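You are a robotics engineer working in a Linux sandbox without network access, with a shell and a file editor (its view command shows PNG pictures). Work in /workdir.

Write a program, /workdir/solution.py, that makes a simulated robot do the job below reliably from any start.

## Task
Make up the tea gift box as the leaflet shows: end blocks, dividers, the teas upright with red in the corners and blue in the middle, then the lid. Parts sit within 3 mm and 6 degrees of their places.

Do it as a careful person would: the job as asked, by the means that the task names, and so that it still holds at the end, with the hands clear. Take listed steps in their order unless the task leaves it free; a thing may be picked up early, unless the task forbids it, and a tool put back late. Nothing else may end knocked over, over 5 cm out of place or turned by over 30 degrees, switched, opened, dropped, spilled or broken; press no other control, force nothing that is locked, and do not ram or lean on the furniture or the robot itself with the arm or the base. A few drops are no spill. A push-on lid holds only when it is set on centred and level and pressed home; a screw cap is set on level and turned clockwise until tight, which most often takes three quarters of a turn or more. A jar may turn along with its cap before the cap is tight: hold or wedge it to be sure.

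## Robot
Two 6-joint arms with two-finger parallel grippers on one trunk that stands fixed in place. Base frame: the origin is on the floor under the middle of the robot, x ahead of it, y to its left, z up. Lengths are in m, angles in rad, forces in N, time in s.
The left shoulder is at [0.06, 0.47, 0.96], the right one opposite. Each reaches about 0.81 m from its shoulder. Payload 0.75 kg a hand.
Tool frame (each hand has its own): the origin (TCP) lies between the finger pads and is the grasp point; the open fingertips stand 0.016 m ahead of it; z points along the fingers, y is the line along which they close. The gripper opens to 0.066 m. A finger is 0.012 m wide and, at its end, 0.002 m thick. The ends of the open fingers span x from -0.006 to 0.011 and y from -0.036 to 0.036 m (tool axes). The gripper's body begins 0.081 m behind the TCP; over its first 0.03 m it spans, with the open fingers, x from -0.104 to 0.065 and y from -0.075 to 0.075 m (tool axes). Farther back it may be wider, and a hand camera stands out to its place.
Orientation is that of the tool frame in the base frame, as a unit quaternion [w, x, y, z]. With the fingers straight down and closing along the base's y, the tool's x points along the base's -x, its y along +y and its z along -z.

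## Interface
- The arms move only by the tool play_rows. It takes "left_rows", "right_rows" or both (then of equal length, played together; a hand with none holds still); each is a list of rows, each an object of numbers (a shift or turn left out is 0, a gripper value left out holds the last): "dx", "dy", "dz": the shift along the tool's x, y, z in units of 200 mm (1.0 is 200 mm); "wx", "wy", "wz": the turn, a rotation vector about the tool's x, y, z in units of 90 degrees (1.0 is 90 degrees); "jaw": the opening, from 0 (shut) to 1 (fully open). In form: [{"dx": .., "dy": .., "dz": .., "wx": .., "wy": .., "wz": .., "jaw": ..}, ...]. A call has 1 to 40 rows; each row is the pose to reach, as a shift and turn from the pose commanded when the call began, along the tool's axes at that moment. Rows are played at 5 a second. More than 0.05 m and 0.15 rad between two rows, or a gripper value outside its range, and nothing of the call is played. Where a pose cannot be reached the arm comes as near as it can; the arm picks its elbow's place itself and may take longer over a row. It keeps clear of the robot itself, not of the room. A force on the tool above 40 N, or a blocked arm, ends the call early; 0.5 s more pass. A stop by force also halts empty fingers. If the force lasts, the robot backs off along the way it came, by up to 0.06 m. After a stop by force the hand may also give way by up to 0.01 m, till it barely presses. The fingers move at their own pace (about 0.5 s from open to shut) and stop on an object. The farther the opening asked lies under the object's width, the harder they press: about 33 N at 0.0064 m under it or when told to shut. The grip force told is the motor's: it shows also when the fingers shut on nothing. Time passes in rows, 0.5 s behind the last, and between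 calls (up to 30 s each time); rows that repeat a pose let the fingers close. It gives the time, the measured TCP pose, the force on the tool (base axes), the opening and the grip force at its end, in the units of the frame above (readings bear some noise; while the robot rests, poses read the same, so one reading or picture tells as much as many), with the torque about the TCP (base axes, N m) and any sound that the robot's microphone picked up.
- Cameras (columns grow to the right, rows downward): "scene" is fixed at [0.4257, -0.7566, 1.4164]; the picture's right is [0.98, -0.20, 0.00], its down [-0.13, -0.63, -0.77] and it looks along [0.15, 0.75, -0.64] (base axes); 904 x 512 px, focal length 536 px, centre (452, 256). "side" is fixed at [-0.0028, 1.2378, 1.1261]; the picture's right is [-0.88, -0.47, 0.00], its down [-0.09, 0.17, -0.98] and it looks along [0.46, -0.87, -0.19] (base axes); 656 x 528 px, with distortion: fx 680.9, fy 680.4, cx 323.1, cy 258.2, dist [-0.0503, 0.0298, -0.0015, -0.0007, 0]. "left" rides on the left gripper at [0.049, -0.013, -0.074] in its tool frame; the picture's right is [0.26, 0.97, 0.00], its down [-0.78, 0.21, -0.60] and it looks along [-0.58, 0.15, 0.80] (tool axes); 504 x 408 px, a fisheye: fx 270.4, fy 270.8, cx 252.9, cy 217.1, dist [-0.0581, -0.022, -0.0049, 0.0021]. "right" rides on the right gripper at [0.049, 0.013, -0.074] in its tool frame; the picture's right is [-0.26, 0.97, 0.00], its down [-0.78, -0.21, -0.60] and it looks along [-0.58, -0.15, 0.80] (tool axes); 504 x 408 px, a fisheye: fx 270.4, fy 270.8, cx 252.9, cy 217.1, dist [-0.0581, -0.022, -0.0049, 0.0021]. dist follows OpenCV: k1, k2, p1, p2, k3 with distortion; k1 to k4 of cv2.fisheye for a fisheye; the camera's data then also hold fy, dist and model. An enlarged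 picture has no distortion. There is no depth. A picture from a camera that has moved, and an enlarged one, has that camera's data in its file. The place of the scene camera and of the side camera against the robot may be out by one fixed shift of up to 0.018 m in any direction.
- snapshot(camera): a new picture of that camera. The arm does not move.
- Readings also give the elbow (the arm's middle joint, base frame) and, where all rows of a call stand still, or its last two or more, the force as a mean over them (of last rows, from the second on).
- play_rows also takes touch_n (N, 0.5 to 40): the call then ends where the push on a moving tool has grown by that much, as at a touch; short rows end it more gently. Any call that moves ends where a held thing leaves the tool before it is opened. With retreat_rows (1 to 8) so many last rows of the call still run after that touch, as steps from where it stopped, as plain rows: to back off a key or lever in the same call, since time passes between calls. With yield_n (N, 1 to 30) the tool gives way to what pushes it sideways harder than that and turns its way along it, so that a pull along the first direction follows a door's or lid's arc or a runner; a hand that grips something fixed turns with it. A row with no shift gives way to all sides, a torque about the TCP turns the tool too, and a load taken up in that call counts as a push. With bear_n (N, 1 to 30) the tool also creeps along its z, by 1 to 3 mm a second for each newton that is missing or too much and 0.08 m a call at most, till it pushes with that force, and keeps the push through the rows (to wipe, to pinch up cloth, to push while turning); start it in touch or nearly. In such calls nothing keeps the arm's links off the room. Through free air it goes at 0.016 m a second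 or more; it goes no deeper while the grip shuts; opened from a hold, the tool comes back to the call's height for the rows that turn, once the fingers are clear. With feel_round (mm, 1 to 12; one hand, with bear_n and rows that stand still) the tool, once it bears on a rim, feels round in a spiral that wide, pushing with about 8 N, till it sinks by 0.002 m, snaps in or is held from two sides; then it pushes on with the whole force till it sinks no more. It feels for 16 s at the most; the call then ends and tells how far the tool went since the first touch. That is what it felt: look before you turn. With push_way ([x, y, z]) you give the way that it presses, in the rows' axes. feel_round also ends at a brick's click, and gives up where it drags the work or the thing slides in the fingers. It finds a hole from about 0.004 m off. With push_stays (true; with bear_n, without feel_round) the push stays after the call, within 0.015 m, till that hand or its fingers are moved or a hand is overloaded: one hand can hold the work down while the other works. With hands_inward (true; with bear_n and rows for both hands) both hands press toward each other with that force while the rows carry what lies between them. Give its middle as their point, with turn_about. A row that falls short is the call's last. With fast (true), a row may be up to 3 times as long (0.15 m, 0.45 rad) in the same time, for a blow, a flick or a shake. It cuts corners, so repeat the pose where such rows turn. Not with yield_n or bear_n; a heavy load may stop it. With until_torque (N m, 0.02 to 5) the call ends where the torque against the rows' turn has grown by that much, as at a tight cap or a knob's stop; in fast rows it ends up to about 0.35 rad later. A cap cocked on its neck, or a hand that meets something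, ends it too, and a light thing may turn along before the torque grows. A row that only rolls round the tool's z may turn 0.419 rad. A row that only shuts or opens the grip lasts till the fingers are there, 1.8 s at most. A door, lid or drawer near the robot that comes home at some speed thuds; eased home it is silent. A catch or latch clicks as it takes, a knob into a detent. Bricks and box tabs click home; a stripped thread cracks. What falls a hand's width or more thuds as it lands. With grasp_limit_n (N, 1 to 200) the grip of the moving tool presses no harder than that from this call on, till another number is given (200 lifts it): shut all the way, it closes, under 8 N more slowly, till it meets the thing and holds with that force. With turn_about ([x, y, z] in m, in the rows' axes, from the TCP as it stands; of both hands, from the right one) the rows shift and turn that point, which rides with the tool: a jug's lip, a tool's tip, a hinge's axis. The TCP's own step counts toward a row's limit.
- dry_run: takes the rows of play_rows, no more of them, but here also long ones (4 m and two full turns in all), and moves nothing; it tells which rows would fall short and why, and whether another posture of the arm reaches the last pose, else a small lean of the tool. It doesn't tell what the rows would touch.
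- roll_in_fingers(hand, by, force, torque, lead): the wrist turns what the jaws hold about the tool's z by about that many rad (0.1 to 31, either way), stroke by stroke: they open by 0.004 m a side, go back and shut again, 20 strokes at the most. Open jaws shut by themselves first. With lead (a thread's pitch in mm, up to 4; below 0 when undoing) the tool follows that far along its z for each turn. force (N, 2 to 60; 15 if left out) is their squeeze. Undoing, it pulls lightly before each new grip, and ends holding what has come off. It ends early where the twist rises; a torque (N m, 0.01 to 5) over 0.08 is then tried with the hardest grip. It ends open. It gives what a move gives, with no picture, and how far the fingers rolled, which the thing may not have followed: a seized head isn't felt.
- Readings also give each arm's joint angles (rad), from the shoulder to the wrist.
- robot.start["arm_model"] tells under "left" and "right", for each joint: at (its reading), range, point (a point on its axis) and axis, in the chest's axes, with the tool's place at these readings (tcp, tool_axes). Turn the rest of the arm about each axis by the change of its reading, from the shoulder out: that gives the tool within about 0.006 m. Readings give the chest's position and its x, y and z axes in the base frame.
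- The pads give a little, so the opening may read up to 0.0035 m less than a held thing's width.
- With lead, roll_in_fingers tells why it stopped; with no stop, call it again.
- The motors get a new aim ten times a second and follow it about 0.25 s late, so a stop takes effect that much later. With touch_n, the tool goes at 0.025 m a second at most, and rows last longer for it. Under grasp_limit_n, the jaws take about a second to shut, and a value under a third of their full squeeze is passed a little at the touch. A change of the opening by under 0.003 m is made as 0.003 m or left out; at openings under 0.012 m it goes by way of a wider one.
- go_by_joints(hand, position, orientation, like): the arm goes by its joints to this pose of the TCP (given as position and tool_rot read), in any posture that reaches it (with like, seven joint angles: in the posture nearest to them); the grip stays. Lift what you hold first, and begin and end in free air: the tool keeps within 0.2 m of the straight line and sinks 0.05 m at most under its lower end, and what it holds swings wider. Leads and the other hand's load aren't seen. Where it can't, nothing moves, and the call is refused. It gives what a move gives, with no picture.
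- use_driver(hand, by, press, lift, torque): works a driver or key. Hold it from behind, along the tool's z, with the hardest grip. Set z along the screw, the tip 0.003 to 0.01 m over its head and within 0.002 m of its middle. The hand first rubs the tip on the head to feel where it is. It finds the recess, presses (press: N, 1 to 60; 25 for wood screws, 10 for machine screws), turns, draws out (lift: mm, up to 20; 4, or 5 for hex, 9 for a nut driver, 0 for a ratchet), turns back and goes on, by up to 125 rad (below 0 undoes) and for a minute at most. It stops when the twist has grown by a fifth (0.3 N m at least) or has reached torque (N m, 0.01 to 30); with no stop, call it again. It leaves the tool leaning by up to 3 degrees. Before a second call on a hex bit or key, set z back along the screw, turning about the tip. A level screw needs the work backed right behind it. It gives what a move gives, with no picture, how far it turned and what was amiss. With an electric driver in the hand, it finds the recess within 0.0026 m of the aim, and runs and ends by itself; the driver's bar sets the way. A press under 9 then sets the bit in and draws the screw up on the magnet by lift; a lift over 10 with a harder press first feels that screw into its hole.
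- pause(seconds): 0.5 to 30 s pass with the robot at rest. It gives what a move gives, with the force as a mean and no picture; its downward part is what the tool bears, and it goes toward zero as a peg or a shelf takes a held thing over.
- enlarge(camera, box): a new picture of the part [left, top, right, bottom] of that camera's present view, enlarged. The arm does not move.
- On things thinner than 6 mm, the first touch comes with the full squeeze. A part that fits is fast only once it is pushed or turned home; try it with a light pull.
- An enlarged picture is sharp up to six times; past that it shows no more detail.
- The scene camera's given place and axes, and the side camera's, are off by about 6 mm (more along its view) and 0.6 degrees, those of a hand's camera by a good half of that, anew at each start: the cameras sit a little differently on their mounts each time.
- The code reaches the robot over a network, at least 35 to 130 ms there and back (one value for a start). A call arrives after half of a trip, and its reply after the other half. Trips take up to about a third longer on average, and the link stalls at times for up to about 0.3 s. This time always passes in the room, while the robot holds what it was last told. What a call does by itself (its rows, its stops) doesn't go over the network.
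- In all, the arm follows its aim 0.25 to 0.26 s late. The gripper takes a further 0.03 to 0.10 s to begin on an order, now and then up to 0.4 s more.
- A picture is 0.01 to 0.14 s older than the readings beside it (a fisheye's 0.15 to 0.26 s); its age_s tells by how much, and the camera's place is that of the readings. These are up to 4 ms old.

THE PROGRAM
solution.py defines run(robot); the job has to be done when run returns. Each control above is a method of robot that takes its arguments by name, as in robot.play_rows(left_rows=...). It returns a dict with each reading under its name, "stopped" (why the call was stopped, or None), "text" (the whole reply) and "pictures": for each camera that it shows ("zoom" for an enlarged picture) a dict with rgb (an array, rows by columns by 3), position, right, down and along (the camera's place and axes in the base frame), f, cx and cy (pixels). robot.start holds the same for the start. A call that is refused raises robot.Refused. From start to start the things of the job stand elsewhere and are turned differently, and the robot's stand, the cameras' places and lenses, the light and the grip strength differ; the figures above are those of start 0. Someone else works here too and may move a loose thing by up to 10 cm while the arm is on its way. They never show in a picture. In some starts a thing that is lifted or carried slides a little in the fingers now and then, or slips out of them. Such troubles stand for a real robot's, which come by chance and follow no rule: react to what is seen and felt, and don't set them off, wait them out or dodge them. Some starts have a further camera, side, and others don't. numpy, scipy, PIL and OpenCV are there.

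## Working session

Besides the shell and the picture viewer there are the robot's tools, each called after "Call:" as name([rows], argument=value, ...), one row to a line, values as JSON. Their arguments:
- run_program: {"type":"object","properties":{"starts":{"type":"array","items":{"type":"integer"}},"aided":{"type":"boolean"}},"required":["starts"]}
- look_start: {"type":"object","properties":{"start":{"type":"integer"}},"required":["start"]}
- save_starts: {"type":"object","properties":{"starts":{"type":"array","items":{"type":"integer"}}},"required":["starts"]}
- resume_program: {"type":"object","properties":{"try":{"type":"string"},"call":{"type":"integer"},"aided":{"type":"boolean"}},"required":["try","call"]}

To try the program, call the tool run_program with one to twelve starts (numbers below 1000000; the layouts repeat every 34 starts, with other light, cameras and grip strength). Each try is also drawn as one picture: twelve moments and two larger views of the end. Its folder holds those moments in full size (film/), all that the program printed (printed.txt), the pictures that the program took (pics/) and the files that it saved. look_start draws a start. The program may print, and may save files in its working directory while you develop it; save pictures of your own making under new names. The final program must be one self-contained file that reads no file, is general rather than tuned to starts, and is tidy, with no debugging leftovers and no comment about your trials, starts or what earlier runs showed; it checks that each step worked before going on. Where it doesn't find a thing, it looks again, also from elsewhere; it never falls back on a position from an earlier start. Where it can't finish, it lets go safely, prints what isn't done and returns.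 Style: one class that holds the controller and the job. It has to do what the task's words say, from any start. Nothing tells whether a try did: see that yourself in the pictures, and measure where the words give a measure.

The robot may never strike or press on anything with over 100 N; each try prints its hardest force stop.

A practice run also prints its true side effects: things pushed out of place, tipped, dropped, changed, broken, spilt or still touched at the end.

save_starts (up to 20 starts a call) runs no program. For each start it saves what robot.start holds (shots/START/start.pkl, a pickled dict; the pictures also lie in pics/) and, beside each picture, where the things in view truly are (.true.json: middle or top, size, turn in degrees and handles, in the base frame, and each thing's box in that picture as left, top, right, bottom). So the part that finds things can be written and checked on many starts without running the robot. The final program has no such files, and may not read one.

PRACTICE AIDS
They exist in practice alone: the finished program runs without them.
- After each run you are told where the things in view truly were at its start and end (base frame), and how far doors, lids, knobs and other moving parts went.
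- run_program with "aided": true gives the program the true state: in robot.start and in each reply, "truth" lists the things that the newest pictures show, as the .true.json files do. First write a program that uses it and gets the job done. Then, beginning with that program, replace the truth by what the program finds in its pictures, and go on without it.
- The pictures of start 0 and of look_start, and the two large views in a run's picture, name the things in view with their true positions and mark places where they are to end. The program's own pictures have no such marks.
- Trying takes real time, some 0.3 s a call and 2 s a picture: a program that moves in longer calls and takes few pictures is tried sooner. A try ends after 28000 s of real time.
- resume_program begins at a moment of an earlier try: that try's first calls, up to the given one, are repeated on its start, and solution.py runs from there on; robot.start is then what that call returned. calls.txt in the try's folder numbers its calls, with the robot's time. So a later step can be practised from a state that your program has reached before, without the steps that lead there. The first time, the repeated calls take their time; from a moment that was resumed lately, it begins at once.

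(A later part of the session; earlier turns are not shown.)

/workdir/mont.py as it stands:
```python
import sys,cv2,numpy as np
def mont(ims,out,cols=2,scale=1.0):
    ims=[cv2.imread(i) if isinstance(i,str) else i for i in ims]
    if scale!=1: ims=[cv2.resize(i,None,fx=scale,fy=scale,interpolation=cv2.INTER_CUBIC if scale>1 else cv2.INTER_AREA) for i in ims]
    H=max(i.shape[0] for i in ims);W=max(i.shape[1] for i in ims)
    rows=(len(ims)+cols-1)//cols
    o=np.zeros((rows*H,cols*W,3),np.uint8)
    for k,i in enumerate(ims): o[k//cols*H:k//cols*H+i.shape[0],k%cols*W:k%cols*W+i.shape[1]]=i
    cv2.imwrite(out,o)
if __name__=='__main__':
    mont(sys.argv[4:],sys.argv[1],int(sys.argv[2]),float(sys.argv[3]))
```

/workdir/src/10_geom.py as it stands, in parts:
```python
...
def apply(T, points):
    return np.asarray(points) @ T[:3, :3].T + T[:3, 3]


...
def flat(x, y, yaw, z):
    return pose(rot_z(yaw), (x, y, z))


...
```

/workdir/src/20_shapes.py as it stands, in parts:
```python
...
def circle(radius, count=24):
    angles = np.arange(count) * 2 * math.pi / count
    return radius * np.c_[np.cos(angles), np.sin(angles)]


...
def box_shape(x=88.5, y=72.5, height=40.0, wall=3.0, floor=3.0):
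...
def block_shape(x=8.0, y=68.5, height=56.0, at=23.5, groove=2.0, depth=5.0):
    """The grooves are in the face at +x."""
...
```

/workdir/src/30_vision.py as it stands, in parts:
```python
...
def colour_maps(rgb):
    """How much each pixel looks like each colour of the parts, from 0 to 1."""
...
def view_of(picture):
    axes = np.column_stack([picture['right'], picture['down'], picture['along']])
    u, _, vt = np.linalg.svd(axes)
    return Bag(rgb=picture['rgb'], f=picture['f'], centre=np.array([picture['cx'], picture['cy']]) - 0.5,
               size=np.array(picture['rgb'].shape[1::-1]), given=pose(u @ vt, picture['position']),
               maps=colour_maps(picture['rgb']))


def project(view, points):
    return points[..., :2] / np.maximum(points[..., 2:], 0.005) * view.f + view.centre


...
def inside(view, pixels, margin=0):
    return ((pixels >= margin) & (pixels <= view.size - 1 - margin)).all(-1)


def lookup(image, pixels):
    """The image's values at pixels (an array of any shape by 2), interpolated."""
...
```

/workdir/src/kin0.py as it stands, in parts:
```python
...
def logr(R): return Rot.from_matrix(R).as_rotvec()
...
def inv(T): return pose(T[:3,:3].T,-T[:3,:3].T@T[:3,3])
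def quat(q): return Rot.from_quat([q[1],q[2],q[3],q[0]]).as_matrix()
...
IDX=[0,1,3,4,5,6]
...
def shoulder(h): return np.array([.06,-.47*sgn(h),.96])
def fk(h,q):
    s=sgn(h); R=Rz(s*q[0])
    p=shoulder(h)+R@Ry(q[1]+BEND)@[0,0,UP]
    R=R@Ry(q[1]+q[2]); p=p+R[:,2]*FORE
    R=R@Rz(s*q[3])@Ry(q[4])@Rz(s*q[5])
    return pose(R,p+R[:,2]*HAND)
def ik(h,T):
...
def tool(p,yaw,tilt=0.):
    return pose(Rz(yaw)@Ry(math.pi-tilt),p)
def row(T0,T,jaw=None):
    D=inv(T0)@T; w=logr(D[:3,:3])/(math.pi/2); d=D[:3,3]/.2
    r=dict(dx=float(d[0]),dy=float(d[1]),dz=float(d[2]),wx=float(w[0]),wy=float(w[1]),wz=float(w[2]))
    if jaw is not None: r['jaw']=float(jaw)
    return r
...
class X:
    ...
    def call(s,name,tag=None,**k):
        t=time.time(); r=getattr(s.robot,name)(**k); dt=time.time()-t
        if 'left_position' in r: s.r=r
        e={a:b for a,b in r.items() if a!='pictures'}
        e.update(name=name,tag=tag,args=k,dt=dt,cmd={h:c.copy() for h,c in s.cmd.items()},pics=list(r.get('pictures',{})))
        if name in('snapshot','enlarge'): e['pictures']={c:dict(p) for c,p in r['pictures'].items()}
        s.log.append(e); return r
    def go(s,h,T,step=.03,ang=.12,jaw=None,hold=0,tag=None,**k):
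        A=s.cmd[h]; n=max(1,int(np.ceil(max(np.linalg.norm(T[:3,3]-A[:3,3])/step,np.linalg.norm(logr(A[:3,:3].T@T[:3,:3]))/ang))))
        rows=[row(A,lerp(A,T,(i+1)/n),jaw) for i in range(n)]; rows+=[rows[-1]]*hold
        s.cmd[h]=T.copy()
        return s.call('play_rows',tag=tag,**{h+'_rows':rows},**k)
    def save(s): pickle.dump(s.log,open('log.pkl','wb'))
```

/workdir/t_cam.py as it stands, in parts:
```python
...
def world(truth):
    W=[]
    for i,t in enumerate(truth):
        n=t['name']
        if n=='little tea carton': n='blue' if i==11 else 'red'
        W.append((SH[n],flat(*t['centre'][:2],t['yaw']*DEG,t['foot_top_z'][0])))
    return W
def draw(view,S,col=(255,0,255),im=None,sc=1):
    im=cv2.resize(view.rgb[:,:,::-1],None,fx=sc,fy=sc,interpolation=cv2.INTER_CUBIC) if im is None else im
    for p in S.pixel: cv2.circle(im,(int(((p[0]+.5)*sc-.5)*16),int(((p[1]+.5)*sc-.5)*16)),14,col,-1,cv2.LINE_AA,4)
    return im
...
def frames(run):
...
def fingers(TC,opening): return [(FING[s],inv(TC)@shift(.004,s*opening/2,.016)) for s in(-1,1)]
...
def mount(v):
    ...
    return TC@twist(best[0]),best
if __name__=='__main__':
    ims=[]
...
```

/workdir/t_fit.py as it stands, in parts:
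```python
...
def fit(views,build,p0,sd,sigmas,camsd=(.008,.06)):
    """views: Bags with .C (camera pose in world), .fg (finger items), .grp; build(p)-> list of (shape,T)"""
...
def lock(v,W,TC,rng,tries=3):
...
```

View /workdir/v/a.png

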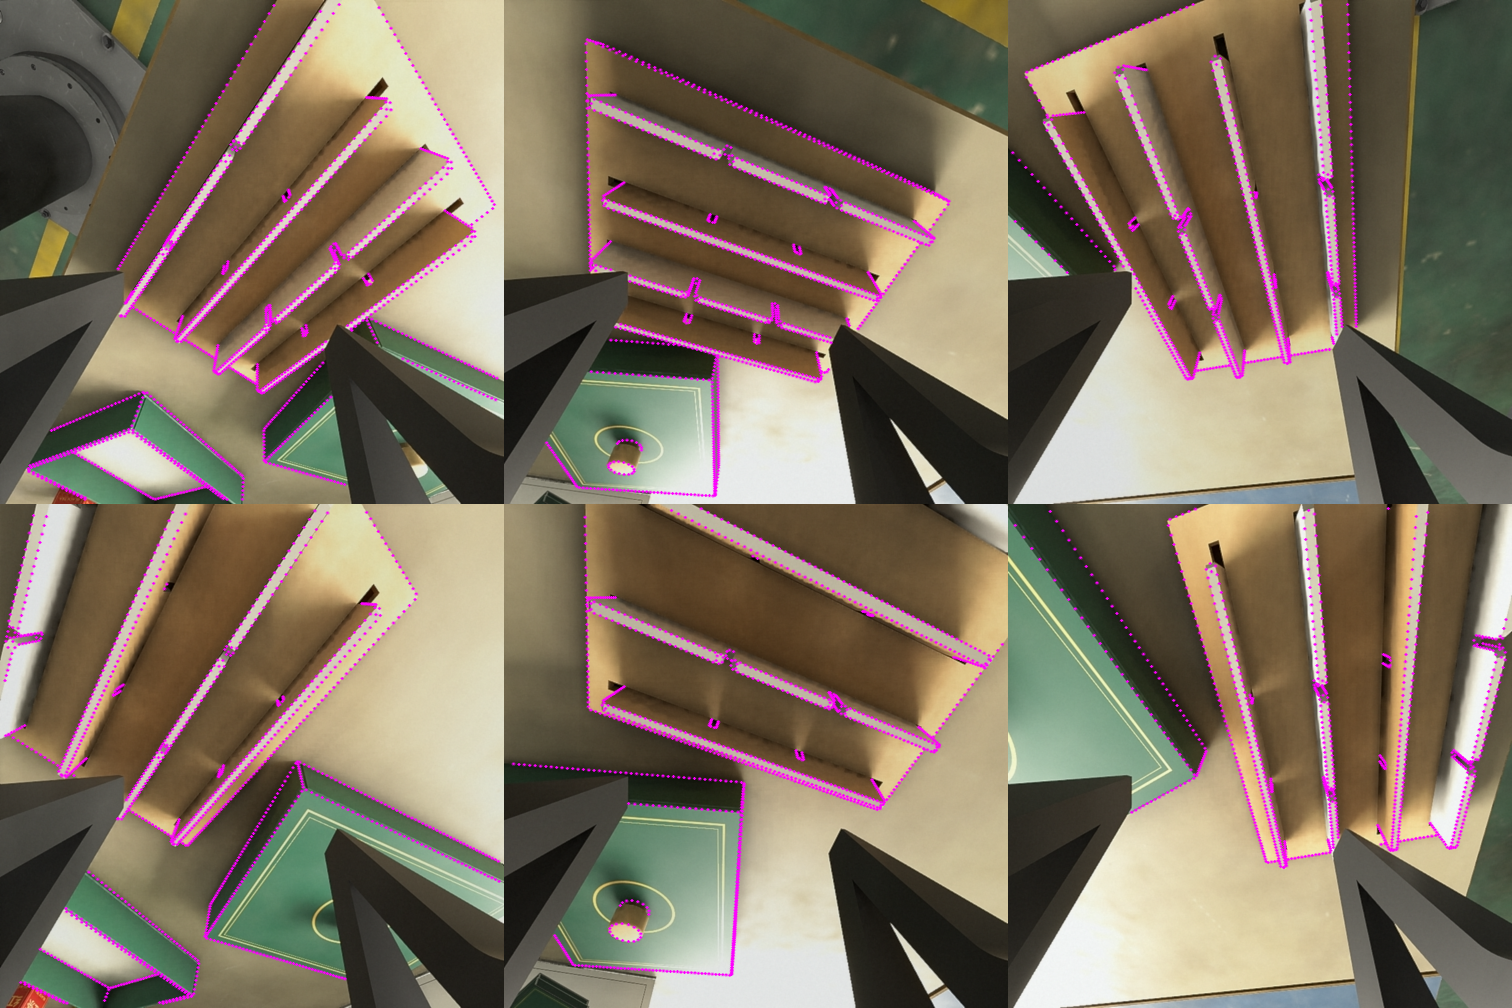

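```bash
cd /workdir; export OMP_NUM_THREADS=1 OPENBLAS_NUM_THREADS=1; cat > t_a.py <<'E'
exec(open('t_fit.py').read())
truth,F=frames('runs/007_start4'); W=world(truth); rng=np.random.default_rng(0)
G=[F[i] for i in range(28,40,2)]; m=Bag(**vars(G[0])); m.rgb=np.median([g.rgb for g in G],0).astype(np.uint8); m.maps=colour_maps(m.rgb); TC,_=mount(m)
V=[]
for i in range(28,40,2):
    v=F[i]; print(lock(v,W,TC,rng)); v.grp=i; z=F[i+1]; z.C=v.C.copy(); z.fg=v.fg; z.grp=i; V+=[v,z]
def build(p):
    b=block_shape(p.x,p.y,p.h,p.at,p.g,p.d)
    return [(b,W[1][1]),(b,W[2][1]@flat(p.a*MM,p.b*MM,p.c*DEG,0))]
p=fit(V,build,dict(x=8,y=68.5,h=56,at=23.5,g=2,d=5,a=0,b=0,c=0),dict(y=.05),(4,3,2,2,1.5,1,1,.7,.5))
mont([draw(v,v.S) for v in V[1::2]],'v/a.png',3,1)
for run in('runs/005_start0','runs/005_start3','runs/005_start13'):
    truth,F=frames(run); W=world(truth); out=pickle.load(open(run+'/true.pkl','rb')); V=[]
    for v in F:
        o=[o for o in out if o['h']==v.hand and np.allclose(o['read']@o['TG'],v.given,atol=1e-6)]
        if o and o[0]['q']>.45:
            v.C=o[0]['true']@o[0]['TC']; v.fg=fingers(o[0]['TC'],.066); v.grp=len(V); c=(inv(v.C)@W[0][1])[:3,3]
            if c[2]>.05 and np.linalg.norm(c)<.35 and inside(v,project(v,c),30): V.append(v)
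    print(len(V))
    if V: p=fit(V,lambda p:[(box_shape(88.5,p.y,p.h,p.w,p.f),W[0][1])],dict(y=72.5,h=40,w=3,f=3),{},(2,1.5,1,1,.7,.5,.5))
E
python3 t_a.py
```

```text
0.4366411597016445
0.49273890273092547
0.4026851548253659
0.5327194073728537
0.4330579146129262
0.4068461108262315
x=8.05(0.01) y=68.50(0.05) h=55.40(0.06) at=23.90(0.05) g=0.72(0.05) d=-0.10(0.02) a=-0.03(0.05) b=-0.29(0.02) c=-0.64(0.01) q [0.39 0.27 0.52 0.65 0.47 0.64 0.55 0.6  0.42 0.35 0.38 0.3 ]
9
y=72.39(0.03) h=39.96(0.12) w=2.12(0.02) f=4.50(0.12) q [0.53 0.51 0.55 0.51 0.64 0.48 0.51 0.52 0.51]
8
y=72.33(0.03) h=40.27(0.10) w=2.23(0.02) f=5.04(0.09) q [0.52 0.46 0.56 0.47 0.52 0.53 0.5  0.53]
6
y=72.31(0.05) h=41.00(0.10) w=1.76(0.02) f=5.74(0.10) q [0.49 0.47 0.47 0.46 0.52 0.5 ]
```

View /workdir/v/a.png

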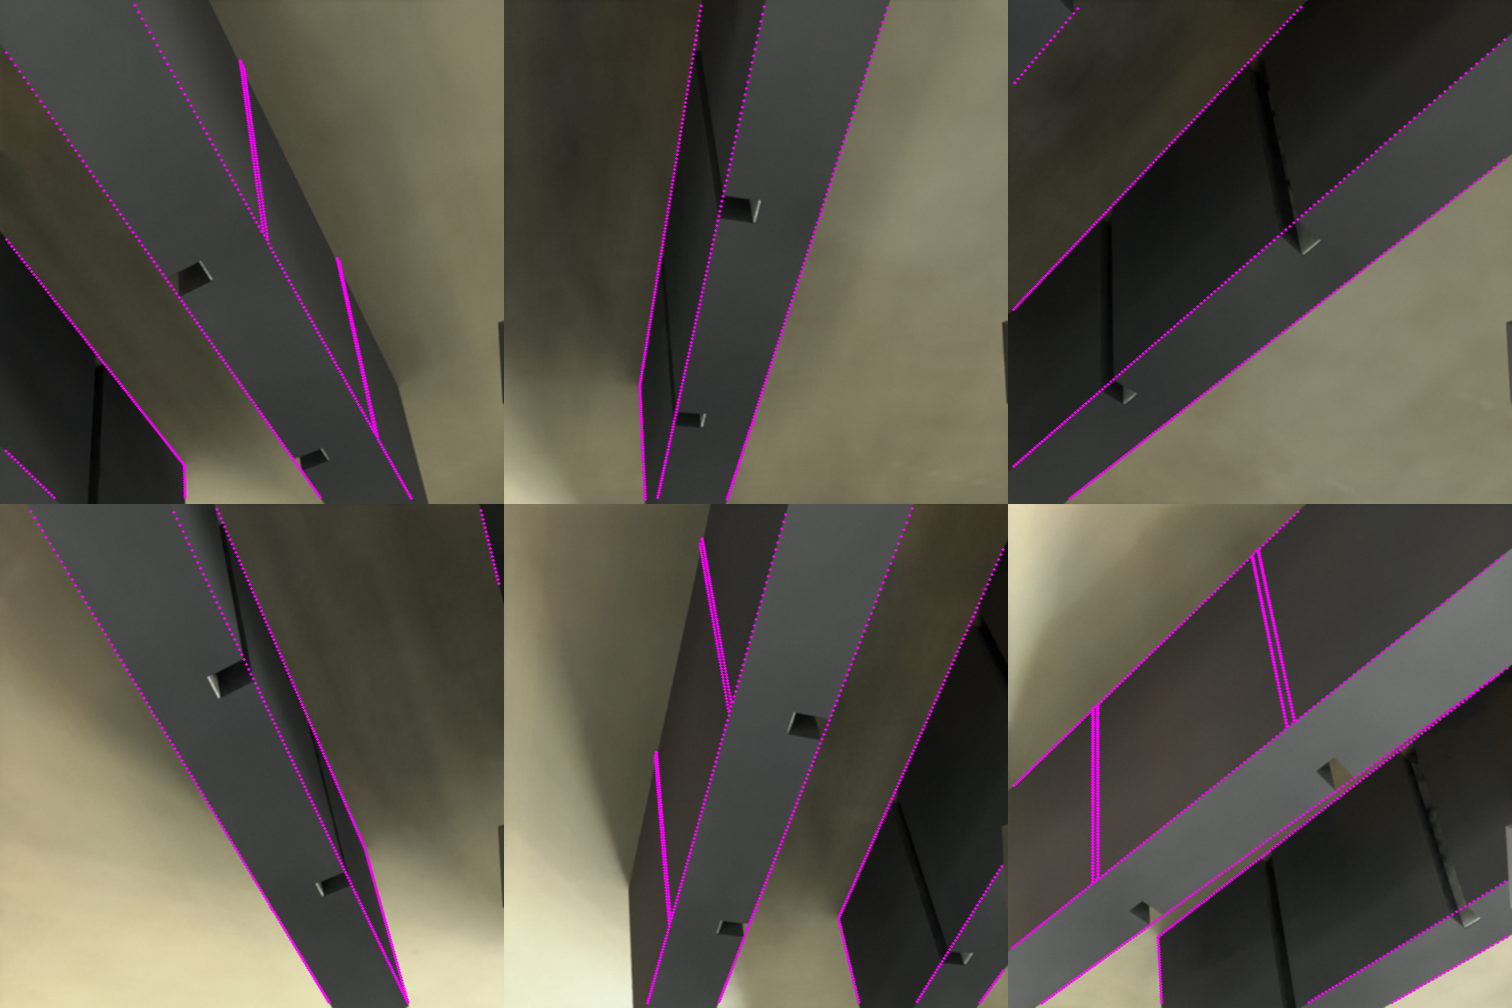

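```bash
cd /workdir; export OMP_NUM_THREADS=1 OPENBLAS_NUM_THREADS=1; sed -i "s/W.append((SH\[n\],flat(\*t\['centre'\]\[:2\],t\['yaw'\]\*DEG,/W.append((SH[n],flat(*t['centre'][:2],(t['yaw']+180*('block' in n))*DEG,/" t_cam.py; grep -n "W.append" t_cam.py; python3 - <<'E'
s=open('t_a.py').read().split("for run in")[0]
s=s.replace("mont([draw(v,v.S) for v in V[1::2]],'v/a.png',3,1)","mont([draw(v,v.S)[130:380] for v in V[1::2]],'v/a.png',3,1)")
exec(s)
E
```

```text
12:        W.append((SH[n],flat(*t['centre'][:2],(t['yaw']+180*('block' in n))*DEG,t['foot_top_z'][0])))
0.49086800409936754
0.44330220096265205
0.4634882125958838
0.48343619653515857
0.4843621695135554
0.47397770308945925
x=8.00(0.01) y=68.50(0.05) h=55.66(0.05) at=23.49(0.02) g=1.90(0.01) d=5.61(0.02) a=0.32(0.05) b=0.27(0.02) c=-0.64(0.01) q [0.46 0.53 0.41 0.51 0.49 0.44 0.43 0.5  0.48 0.49 0.49 0.46]
```

View /workdir/v/a.png

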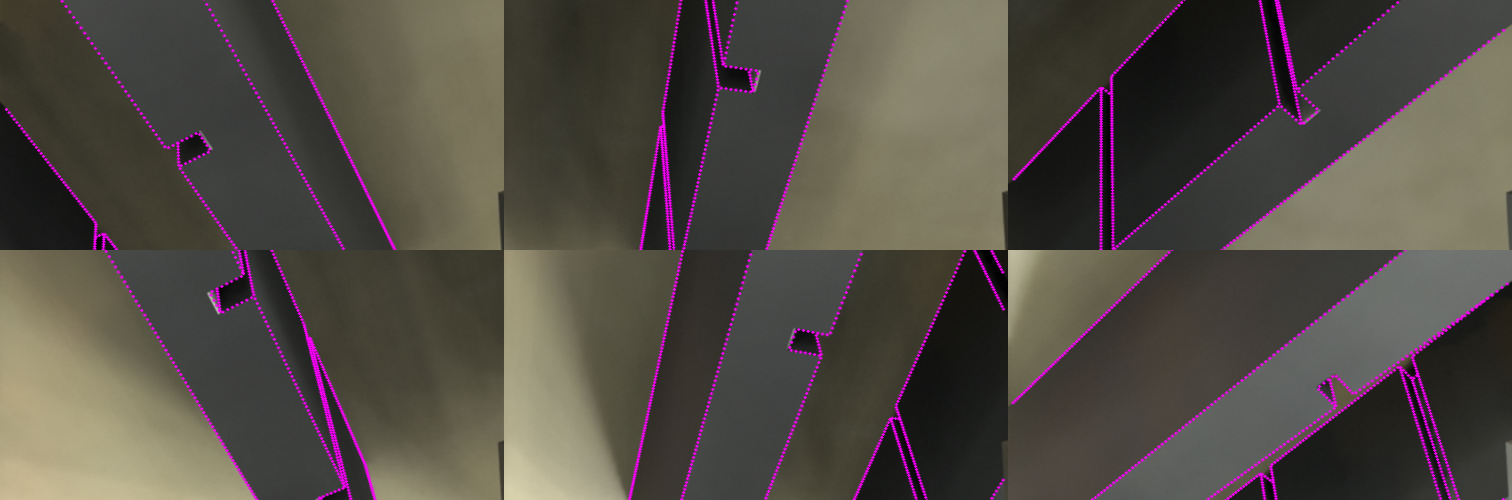

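```bash
cd /workdir; cat src/kin0.py > solution.py; cat >> solution.py <<'E'
def run(robot):
    x=X(robot); rng=np.random.default_rng(0); h='left'
    x.go('right',tool([.25,-.6,1.05],0))
    T=tool([.40,.03,.93],math.atan2(.03-.47,.34)+math.pi*0,0.1); x.go(h,T); q0=ik(h,T)
    def path(qs,tag):
        A=x.cmd[h]; rows=[row(A,fk(h,q)) for q in qs]; x.cmd[h]=fk(h,qs[-1]); x.call('play_rows',tag=tag,left_rows=rows); x.log[-1]['qc']=qs[-1]
    d=np.array([.015,.045,.02,.025,.025,.025])
    for n,name in((1,'fast'),(4,'mid'),(10,'slow')):
        for k in range(10):
            q=q0+rng.uniform(-.003,.003,6)
            path([q-d,q-d,q-d]+[q-d*(1-(i+1)/n) for i in range(n)]+[q]*2,name)
    for k in range(10):
        q=q0+rng.uniform(-.003,.003,6); a=np.array([.012,.03,.018,.016,.014,.014])
        path([q+a*(1-i/8)*(-1)**i for i in range(8) for _ in range(2)]+[q],'dither')
    for k in range(10):
        q=q0+rng.uniform(-.003,.003,6); a=np.array([.016,.04,.025,.022,.02,.02])
        path([q+a*(1-i/16)*(-1)**i for i in range(16)]+[q],'dither2')
    for k in range(4):
        x.call('pause',seconds=1.0,tag='pause'); x.log[-1]['qc']=q
    x.save()
E
```

```text
(no output)
```

Call:
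run_program(starts=[1,2])

```text
start 1: the program crashed; ended at 123 s after 43 calls; force stops 0; side effects: none; picture: runs/009_start1/film.png
truly, at the start (base frame, m): tea gift box middle [0.503, 0.043, 0.76], turned 119.0 degrees; grooved end block middle [0.538, -0.121, 0.768], turned -81.0 degrees; grooved end block middle [0.564, -0.184, 0.768], turned -98.0 degrees; long divider middle [0.321, 0.311, 0.768], turned -73.0 degrees; cross divider middle [0.352, 0.321, 0.768], turned -73.0 degrees; long divider middle [0.382, 0.33, 0.768], turned -73.0 degrees; cross divider middle [0.413, 0.339, 0.768], turned -73.0 degrees; little tea carton middle [0.513, -0.252, 0.766], turned -113.0 degrees; tea tube middle [0.367, -0.333, 0.766], turned 167.0 degrees; little tea carton middle [0.506, -0.327, 0.766], turned -176.0 degrees; tea tube middle [0.339, -0.199, 0.766], turned 131.0 degrees; little tea carton middle [0.332, -0.473, 0.766], turned 179.0 degrees; tea tube middle [0.357, -0.112, 0.766], turned -155.0 degrees; little tea carton middle [0.351, 0.12, 0.766], turned -176.0 degrees; tea tube middle [0.599, -0.248, 0.766], turned -46.0 degrees; little tea carton middle [0.29, 0.027, 0.766], turned -143.0 degrees
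truly, at the end (base frame, m): tea gift box middle [0.503, 0.043, 0.76], turned 119.0 degrees; grooved end block middle [0.538, -0.121, 0.768], turned -81.0 degrees; grooved end block middle [0.564, -0.184, 0.768], turned -98.0 degrees; long divider middle [0.321, 0.311, 0.768], turned -73.0 degrees; cross divider middle [0.352, 0.321, 0.768], turned -73.0 degrees; long divider middle [0.382, 0.33, 0.768], turned -73.0 degrees; cross divider middle [0.413, 0.339, 0.768], turned -73.0 degrees; little tea carton middle [0.513, -0.252, 0.766], turned -113.0 degrees; tea tube middle [0.367, -0.333, 0.766], turned 167.0 degrees; little tea carton middle [0.506, -0.327, 0.766], turned -176.0 degrees; tea tube middle [0.339, -0.199, 0.766], turned 131.0 degrees; little tea carton middle [0.332, -0.473, 0.766], turned 179.0 degrees; tea tube middle [0.357, -0.112, 0.766], turned -155.0 degrees; little tea carton middle [0.351, 0.12, 0.766], turned -176.0 degrees; tea tube middle [0.599, -0.248, 0.766], turned -46.0 degrees; little tea carton middle [0.29, 0.027, 0.766], turned -143.0 degrees
Traceback (most recent call last):
  File "solution.py", line 81, in run
    path([q+a*(1-i/16)*(-1)**i for i in range(16)]+[q],'dither2')
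    ~~~~^^^^^^^^^^^^^^^^^^^^^^^^^^^^^^^^^^^^^^^^^^^^^^^^^^^^^^^^^
  File "solution.py", line 70, in path
    A=x.cmd[h]; rows=[row(A,fk(h,q)) for q in qs]; x.cmd[h]=fk(h,qs[-1]); x.call('play_rows',tag=tag,left_rows=rows); x.log[-1]['qc']=qs[-1]
                                                                          ~~~~~~^^^^^^^^^^^^^^^^^^^^^^^^^^^^^^^^^^^^
  File "solution.py", line 53, in call
    t=time.time(); r=getattr(s.robot,name)(**k); dt=time.time()-t
                     ~~~~~~~~~~~~~~~~~~~~~^^^^^
Refused: row 2 steps farther than a row can; nothing moved

start 2: the program crashed; ended at 123 s after 43 calls; force stops 0; side effects: none; picture: runs/009_start2/film.png
truly, at the start (base frame, m): tea gift box middle [0.568, 0.108, 0.76], turned -50.0 degrees; grooved end block middle [0.485, -0.111, 0.768], turned 94.0 degrees; grooved end block middle [0.504, -0.386, 0.768], turned 97.0 degrees; long divider middle [0.351, 0.328, 0.768], turned -78.0 degrees; cross divider middle [0.382, 0.335, 0.768], turned -78.0 degrees; long divider middle [0.413, 0.341, 0.768], turned -78.0 degrees; cross divider middle [0.445, 0.348, 0.768], turned -78.0 degrees; little tea carton middle [0.464, -0.199, 0.766], turned -21.0 degrees; tea tube middle [0.36, -0.012, 0.766], turned 82.0 degrees; little tea carton middle [0.302, -0.213, 0.766], turned 157.0 degrees; tea tube middle [0.324, -0.307, 0.766], turned 84.0 degrees; little tea carton middle [0.766, -0.303, 0.766], turned -47.0 degrees; tea tube middle [0.373, -0.104, 0.766], turned -27.0 degrees; little tea carton middle [0.503, -0.454, 0.766], turned -13.0 degrees; tea tube middle [0.444, -0.309, 0.766], turned -18.0 degrees; little tea carton middle [0.642, -0.327, 0.766], turned -62.0 degrees
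truly, at the end (base frame, m): tea gift box middle [0.568, 0.108, 0.76], turned -50.0 degrees; grooved end block middle [0.485, -0.111, 0.768], turned 94.0 degrees; grooved end block middle [0.504, -0.386, 0.768], turned 97.0 degrees; long divider middle [0.351, 0.328, 0.768], turned -78.0 degrees; cross divider middle [0.382, 0.335, 0.768], turned -78.0 degrees; long divider middle [0.413, 0.341, 0.768], turned -78.0 degrees; cross divider middle [0.445, 0.348, 0.768], turned -78.0 degrees; little tea carton middle [0.464, -0.199, 0.766], turned -21.0 degrees; tea tube middle [0.36, -0.012, 0.766], turned 82.0 degrees; little tea carton middle [0.302, -0.213, 0.766], turned 157.0 degrees; tea tube middle [0.324, -0.307, 0.766], turned 84.0 degrees; little tea carton middle [0.766, -0.303, 0.766], turned -47.0 degrees; tea tube middle [0.373, -0.104, 0.766], turned -27.0 degrees; little tea carton middle [0.503, -0.454, 0.766], turned -13.0 degrees; tea tube middle [0.444, -0.309, 0.766], turned -18.0 degrees; little tea carton middle [0.642, -0.327, 0.766], turned -62.0 degrees
Traceback (most recent call last):
  File "solution.py", line 81, in run
    path([q+a*(1-i/16)*(-1)**i for i in range(16)]+[q],'dither2')
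    ~~~~^^^^^^^^^^^^^^^^^^^^^^^^^^^^^^^^^^^^^^^^^^^^^^^^^^^^^^^^^
  File "solution.py", line 70, in path
    A=x.cmd[h]; rows=[row(A,fk(h,q)) for q in qs]; x.cmd[h]=fk(h,qs[-1]); x.call('play_rows',tag=tag,left_rows=rows); x.log[-1]['qc']=qs[-1]
                                                                          ~~~~~~^^^^^^^^^^^^^^^^^^^^^^^^^^^^^^^^^^^^
  File "solution.py", line 53, in call
    t=time.time(); r=getattr(s.robot,name)(**k); dt=time.time()-t
                     ~~~~~~~~~~~~~~~~~~~~~^^^^^
Refused: row 2 steps farther than a row can; nothing moved
```

```bash
cd /workdir; cat src/kin0.py > solution.py; cat >> solution.py <<'E'
def run(robot):
    x=X(robot)
    try: main(x,robot)
    finally: x.save()
def main(x,robot):
    rng=np.random.default_rng(0); h='left'; truth=robot.start['truth']
    x.go('right',tool([.25,-.6,1.05],0))
    T=tool([.40,.03,.93],math.atan2(.03-.47,.34)+math.pi*0,0.1); x.go(h,T); q0=ik(h,T)
    def path(qs,tag):
        A=x.cmd[h]; rows=[row(A,fk(h,q)) for q in qs]; x.cmd[h]=fk(h,qs[-1]); x.call('play_rows',tag=tag,left_rows=rows); x.log[-1]['qc']=qs[-1]
    d=np.array([.015,.045,.02,.025,.025,.025])
    for n,name in((1,'fast'),(4,'mid'),(10,'slow')):
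        for k in range(10):
            q=q0+rng.uniform(-.003,.003,6)
            path([q-d,q-d,q-d]+[q-d*(1-(i+1)/n) for i in range(n)]+[q]*2,name)
    for k in range(10):
        q=q0+rng.uniform(-.003,.003,6); a=np.array([.012,.03,.018,.016,.014,.014])
        path([q+a*(1-i/8)*(-1)**i for i in range(8) for _ in range(2)]+[q],'dither')
    for k in range(4):
        x.call('pause',seconds=1.0,tag='pause'); x.log[-1]['qc']=q
    b=truth[0]; a=math.radians(b['yaw']); c=np.array(b['centre'][:2])
    best=None
    for k in range(4):
        n=np.array([math.cos(a+k*math.pi/2),math.sin(a+k*math.pi/2)]); p=c+n*(.087 if k%2==0 else .071)
        dd=np.linalg.norm(p-shoulder(h)[:2])
        if best is None or dd<best[0]: best=(dd,p,a+k*math.pi/2+math.pi/2)
    _,p,yaw=best; rad=math.atan2(p[1]-.47,p[0]-.06); yaw=rad+(yaw-rad+math.pi/2)%math.pi-math.pi/2
    x.go(h,tool([*p,.86],yaw)); x.go(h,tool([*p,.785],yaw),step=.01); x.call('enlarge',camera=h,box=[110,30,400,300])
    x.go(h,tool([*p,.785],yaw),jaw=0,hold=4,grasp_limit_n=12,tag='shut'); x.call('enlarge',camera=h,box=[110,30,400,300])
    x.go(h,tool([p[0]+.02,p[1]-.0,.787],yaw+.6),step=.005,ang=.04,tag='drag'); x.call('enlarge',camera=h,box=[110,30,400,300])
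    x.go(h,x.cmd[h],jaw=.6,hold=3); x.go(h,tool([p[0]+.02,p[1],.88],yaw+.6))
    F=tool([.33,.56,.80],0); x.go(h,tool([.33,.56,.88],0),jaw=0); x.go(h,F,tag='above')
    for z in np.arange(.77,.725,-.005): x.go(h,tool([.33,.56,z],0),step=.005,hold=2,tag='press')
    x.go(h,F,tag='above')
    x.go(h,tool([.33,.56,.72],0),step=.004,touch_n=4,tag='touch')
    x.call('pause',seconds=.5,tag='after')
    x.call('play_rows',left_rows=[dict(dz=-.1),dict(dz=-.2),dict(dz=-.3)],tag='up60')
    x.call('play_rows',left_rows=[dict(dz=.1)],tag='down20')
E
```

```text
(no output)
```

Call:
run_program(starts=[4], aided=true)

```text
start 4: the program ran to its end; ended at 174 s after 72 calls; force stops 3, the hardest at 46 N; side effects: none; picture: runs/010_start4/film.png
truly, at the start (base frame, m): tea gift box middle [0.401, 0.038, 0.76], turned 159.0 degrees; grooved end block middle [0.581, -0.11, 0.768], turned 85.0 degrees; grooved end block middle [0.572, -0.171, 0.768], turned -97.0 degrees; long divider middle [0.295, 0.313, 0.768], turned -91.0 degrees; cross divider middle [0.327, 0.312, 0.768], turned -91.0 degrees; long divider middle [0.359, 0.311, 0.768], turned -91.0 degrees; cross divider middle [0.391, 0.31, 0.768], turned -91.0 degrees; little tea carton middle [0.458, -0.268, 0.766], turned -108.0 degrees; tea tube middle [0.458, -0.162, 0.766], turned 173.0 degrees; little tea carton middle [0.554, -0.29, 0.766], turned 110.0 degrees; tea tube middle [0.398, -0.373, 0.766], turned -111.0 degrees; little tea carton middle [0.505, -0.372, 0.766], turned 97.0 degrees; tea tube middle [0.575, -0.383, 0.766], turned -93.0 degrees; little tea carton middle [0.372, -0.126, 0.766], turned 38.0 degrees; tea tube middle [0.647, -0.336, 0.766], turned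 -80.0 degrees; little tea carton middle [0.336, -0.458, 0.766], turned -162.0 degrees
truly, at the end (base frame, m): tea gift box middle [0.422, 0.09, 0.76], turned -166.0 degrees; grooved end block middle [0.581, -0.11, 0.768], turned 85.0 degrees; grooved end block middle [0.572, -0.171, 0.768], turned -97.0 degrees; long divider middle [0.295, 0.313, 0.768], turned -91.0 degrees; cross divider middle [0.327, 0.312, 0.768], turned -91.0 degrees; long divider middle [0.359, 0.311, 0.768], turned -91.0 degrees; cross divider middle [0.391, 0.31, 0.768], turned -91.0 degrees; little tea carton middle [0.458, -0.268, 0.766], turned -108.0 degrees; tea tube middle [0.458, -0.162, 0.766], turned 173.0 degrees; little tea carton middle [0.554, -0.29, 0.766], turned 110.0 degrees; tea tube middle [0.398, -0.373, 0.766], turned -111.0 degrees; little tea carton middle [0.505, -0.372, 0.766], turned 97.0 degrees; tea tube middle [0.575, -0.383, 0.766], turned -93.0 degrees; little tea carton middle [0.372, -0.126, 0.766], turned 38.0 degrees; tea tube middle [0.647, -0.336, 0.766], turned -80.0 degrees; little tea carton middle [0.336, -0.458, 0.766], turned -162.0 degrees
```

```bash
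cd /workdir; export OMP_NUM_THREADS=1 OPENBLAS_NUM_THREADS=1; cat > t_a.py <<'E'
exec(open('src/kin0.py').read()); np.set_printoptions(precision=2,suppress=True,linewidth=200)
log=pickle.load(open('runs/010_start4/log.pkl','rb'))
for tag in('fast','mid','slow','dither','pause'):
    E=np.array([np.array(e['left_joint angles'])[IDX]-e['qc'] for e in log if e['tag']==tag])*1e3
    D=np.array([np.r_[(np.array(e['left_position'])-e['cmd']['left'][:3,3])*1e3,logr(quat(e['left_tool_rot'])@e['cmd']['left'][:3,:3].T)*1e3] for e in log if e['tag']==tag])
    print(tag,'joint mean',E.mean(0),'sd',E.std(0),'| pose sd',D.std(0))
    if tag in('pause',): print(D)
k=[i for i,e in enumerate(log) if e['tag']=='pause'][-1]
for e in log[k+1:]:
    if 'left_position' in e: print(e['tag'],e['time'],'cmd',e['cmd']['left'][:3,3]*1e3,'read',np.array(e['left_position'])*1e3,'F',e['left_ft_force'],e['left_opening'],e['left_grip_force'],e['stopped'])
print([e['text'] for e in log if e['tag']=='touch'][0][:600])
import cv2; from mont import mont
mont([e['pictures']['zoom']['rgb'][:,:,::-1] for e in log if e['name']=='enlarge'],'v/a.png',3,1)
E
python3 t_a.py; cat runs/010_start4/printed.txt | head
```

```text
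fast joint mean [ 0.97 -3.22 -9.37 -0.24  2.05 -1.17] sd [ 3.05  4.58 10.62  1.21  7.06  3.21] | pose sd [1.36 1.67 1.27 3.31 2.82 1.19]
mid joint mean [ -2.16  -0.3  -12.13  -0.02   5.13  -3.49] sd [1.82 2.48 3.74 1.76 3.22 2.45] | pose sd [0.82 1.03 1.49 3.77 3.99 2.03]
slow joint mean [ -3.27  -1.13 -12.08   0.91   5.06  -4.89] sd [1.8  2.51 4.16 1.06 2.92 1.55] | pose sd [0.69 0.84 1.05 2.53 3.19 2.19]
dither joint mean [ 0.86 12.58 -8.18  3.02  6.47 -0.92] sd [1.27 7.39 7.38 2.03 5.01 1.67] | pose sd [0.41 1.01 3.67 6.18 3.86 1.09]
pause joint mean [ 2.54  8.07 -5.64  1.15  4.39  2.07] sd [0. 0. 0. 0. 0. 0.] | pose sd [0.05 0.05 0.11 0.38 0.78 0.02]
[[-1.04 -0.79 -3.22  3.84  7.24  1.31]
 [-1.04 -0.79 -3.12  2.96  5.45  1.36]
 [-0.94 -0.89 -3.02  2.96  5.45  1.36]
 [-0.94 -0.89 -2.92  2.96  5.45  1.36]]
None 134.1 cmd [319.78  69.18 860.  ] read [319.7  70.2 852.9] F [9.5, -13.5, -3.6] 0.0661 0.0 None
None 136.3 cmd [319.78  69.18 785.  ] read [322.1  66.2 792.6] F [1.3, -1.8, 4.2] 0.0661 0.0 None
shut 141.1 cmd [319.78  69.18 785.  ] read [320.4  66.3 790.4] F [-1.7, 3.3, 2.4] 0.0027 11.1 None
drag 145.0 cmd [339.78  69.18 787.  ] read [336.2  66.6 789.9] F [-2.7, 3.6, 2.5] 0.0027 11.1 None
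None 146.8 cmd [339.78  69.18 787.  ] read [337.3  67.7 790. ] F [-3.2, 4.6, 2.5] 0.0398 0.0 None
None 148.2 cmd [339.78  69.18 880.  ] read [337.3  70.9 868.5] F [1.1, -2.0, -7.3] 0.0398 0.0 None
None 152.2 cmd [330. 560. 880.] read [323.8 554.6 878.2] F [-8.4, -2.4, 0.3] 0.0 0.1 None
above 153.4 cmd [330. 560. 800.] read [330.4 555.5 798.3] F [0.8, 1.1, 4.3] 0.0 0.1 None
press 155.9 cmd [330. 560. 770.] read [331.4 555.4 769.9] F [1.9, 1.0, 4.8] 0.0 0.1 None
press 157.3 cmd [330. 560. 765.] read [330.6 555.2 764.1] F [-0.3, 0.7, 4.6] 0.0 0.1 None
press 158.7 cmd [330. 560. 760.] read [330.4 555.  759.2] F [0.5, -0.2, 4.8] 0.0 0.2 None
press 160.1 cmd [330. 560. 755.] read [330.7 555.  756.1] F [-0.6, 0.5, 9.4] 0.0 0.4 None
press 161.6 cmd [330. 560. 750.] read [331.1 555.6 755.4] F [-4.5, 0.3, 33.0] 0.0 0.4 None
press 162.7 cmd [330. 560. 745.] read [330.8 555.3 755.9] F [-3.5, -2.9, 6.2] 0.0 0.1 stopped in row 3 (left hand): the force on the tool passed its limit at 46 N (the readings are from after the stop); the commanded pose is now the measured one
press 164.1 cmd [330. 560. 740.] read [330.9 555.4 755.6] F [-4.7, -2.4, 22.5] 0.0 0.1 None
press 165.3 cmd [330. 560. 735.] read [330.8 555.3 755.9] F [-3.9, -2.0, 6.3] 0.0 0.4 stopped in row 3 (left hand): the force on the tool passed its limit at 44 N (the readings are from after the stop); the commanded pose is now the measured one
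press 166.8 cmd [330. 560. 730.] read [330.9 555.4 755.7] F [-4.6, -1.5, 23.2] 0.0 0.1 None
press 168.1 cmd [330. 560. 725.] read [330.8 555.3 755.9] F [-5.9, -1.1, 5.2] 0.0 0.3 stopped in row 4 (left hand): the force on the tool passed its limit at 44 N (the readings are from after the stop); the commanded pose is now the measured one
above 169.3 cmd [330. 560. 800.] read [327.9 554.6 823.4] F [1.0, -0.5, -8.5] 0.0 0.0 None
touch 170.7 cmd [330. 560. 720.] read [329.6 555.4 820.1] F [3.5, 0.8, -7.6] 0.0 0.0 stopped in row 4 (left hand): the force on the tool changed by as much as was asked; the commanded pose now lies on the row's line, as far along as the tool got
after 171.8 cmd [330. 560. 720.] read [329.4 555.4 820.2] F [3.0, -0.1, -8.1] 0.0 0.0 None
up60 173.1 cmd [330. 560. 720.] read [327.2 555.3 878.3] F [1.5, 0.2, -7.9] 0.0 0.1 None
down20 174.1 cmd [330. 560. 720.] read [330.8 556.7 868.3] F [1.1, 0.5, 4.6] 0.0 0.0 None
time: 170.7
left_position: [0.3296, 0.5554, 0.8201]
left_tool_rot: [0.0, 0.0, 1.0, -0.01]
left_ft_force: [3.5, 0.8, -7.6]
left_torque: [0.08, -0.32, 0.1]
left_opening: 0.0
left_grip_force: 0.0
left_joint angles: [-0.319, 0.115, 0.0, 2.339, 0.028, 0.695, -0.34]
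left_elbow: [0.1489, 0.4991, 1.2512]
right_position: [0.2498, -0.6011, 1.0479]
right_tool_rot: [0.001, -0.001, 1.0, 0.01]
right_ft_force: [0.2, 0.6, -0.3]
right_torque: [0.02, -0.02, 0.01]
right_opening: 0.0661
right_grip_force: 0.0
right_joint angles: [-0.618, -0.417, 0.0, 2.025, 0.016, 1.545, -0.621]
right_elbow: [0.005, -0.431, 1.2579
```

View /workdir/v/a.png

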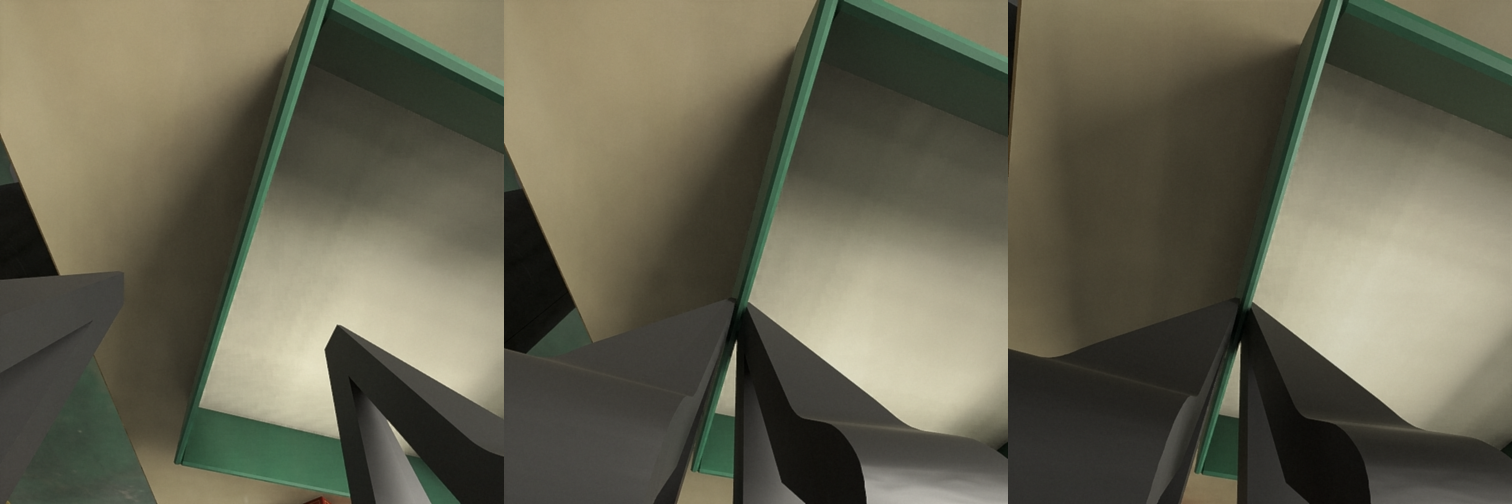

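```bash
cd /workdir; export OMP_NUM_THREADS=1 OPENBLAS_NUM_THREADS=1; cat > t_a.py <<'E'
exec(open('t_cam.py').read().split("if __name__")[0])
import json,glob
ims=[]
X,Y=np.meshgrid(np.arange(.95,.15,-.004),np.arange(.75,-.8,-.004),indexing='ij')
for s in range(20):
    st=pickle.load(open(f'shots/{s}/start.pkl','rb')); v=view_of(st['pictures']['scene'])
    P=apply(inv(v.given),np.dstack([X,Y,np.full(X.shape,.74)])); im=lookup(v.rgb,project(v,P))[:,:,::-1].copy()
    for y in(.47,-.47): cv2.circle(im,(int((.75-y)/.004),int((.95-.06)/.004)),int(.585/.004),(255,0,255),1)
    cv2.putText(im,'%d (%.2f %.2f %.2f)'%(s,*v.given[:3,3]),(5,15),0,.5,(255,255,0),2); ims.append(im)
mont(ims,'v/a.png',4,1)
E
python3 t_a.py
```

```text
(no output)
```

View /workdir/v/a.png

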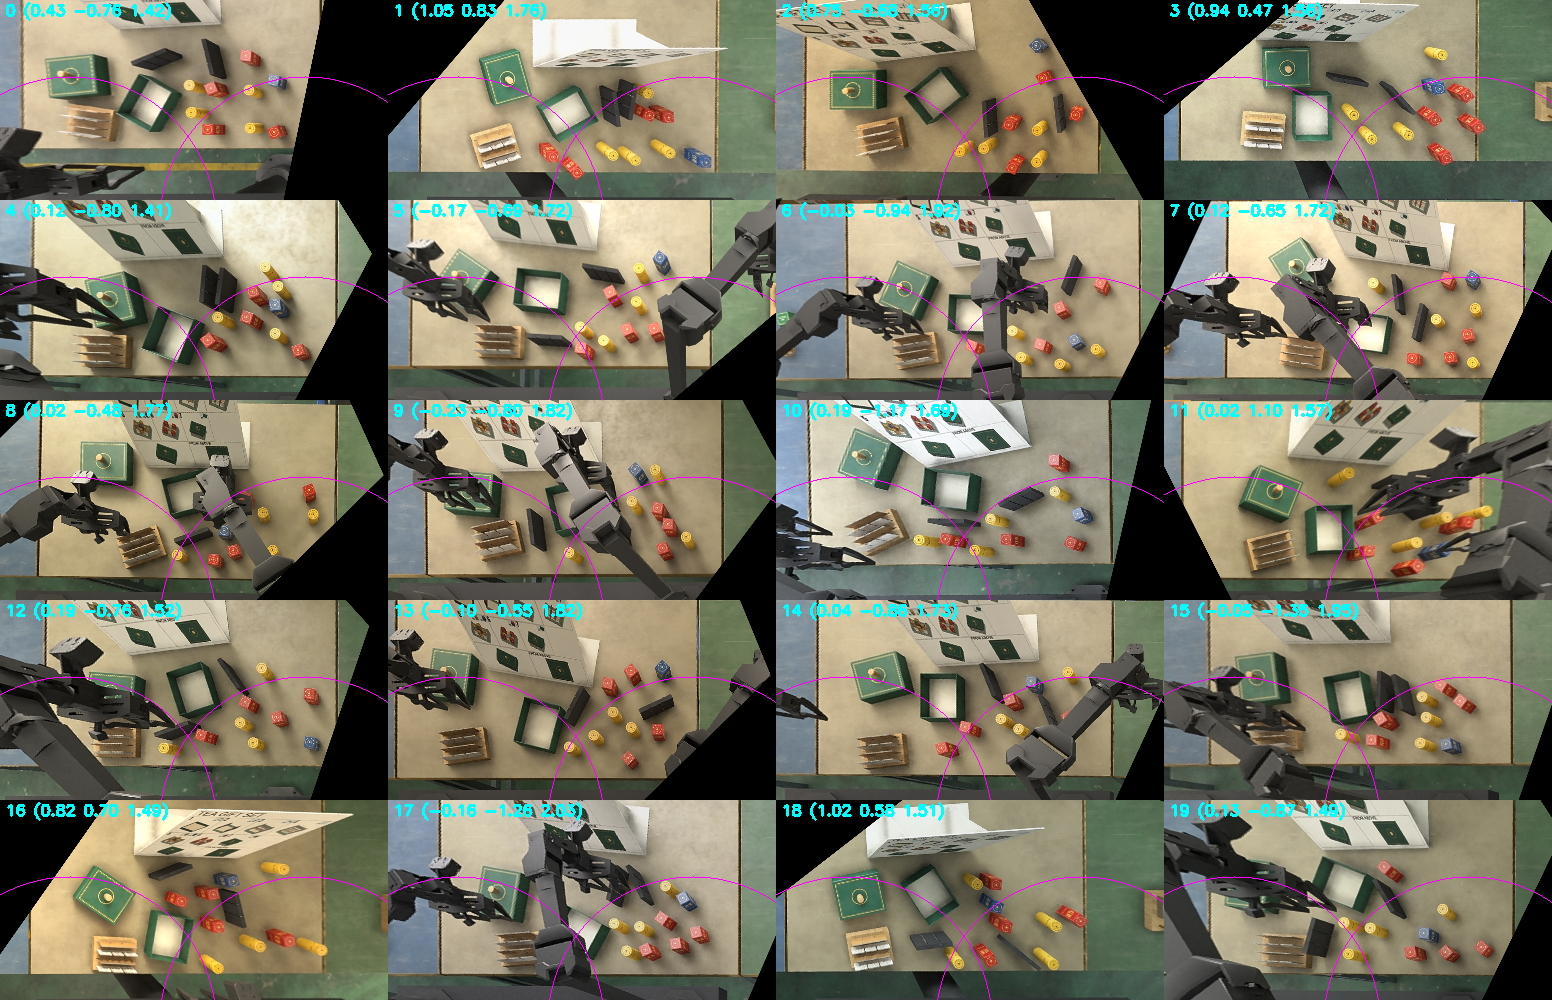

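```bash
cd /workdir; export OMP_NUM_THREADS=1 OPENBLAS_NUM_THREADS=1; df -h . | tail -1; cat > t_a.py <<'E'
exec(open('t_cam.py').read().split("if __name__")[0])
ims=[]
for s in(0,1,16,18):
    st=pickle.load(open(f'shots/{s}/start.pkl','rb')); ims.append(st['pictures']['scene']['rgb'][:,:,::-1]); print(ims[-1].shape)
mont(ims,'v/a.png',2,1)
E
python3 t_a.py
```

```text
/dev/vda        252G  2.3G   79G   3% /
(512, 904, 3)
(512, 904, 3)
(512, 904, 3)
(512, 904, 3)
```

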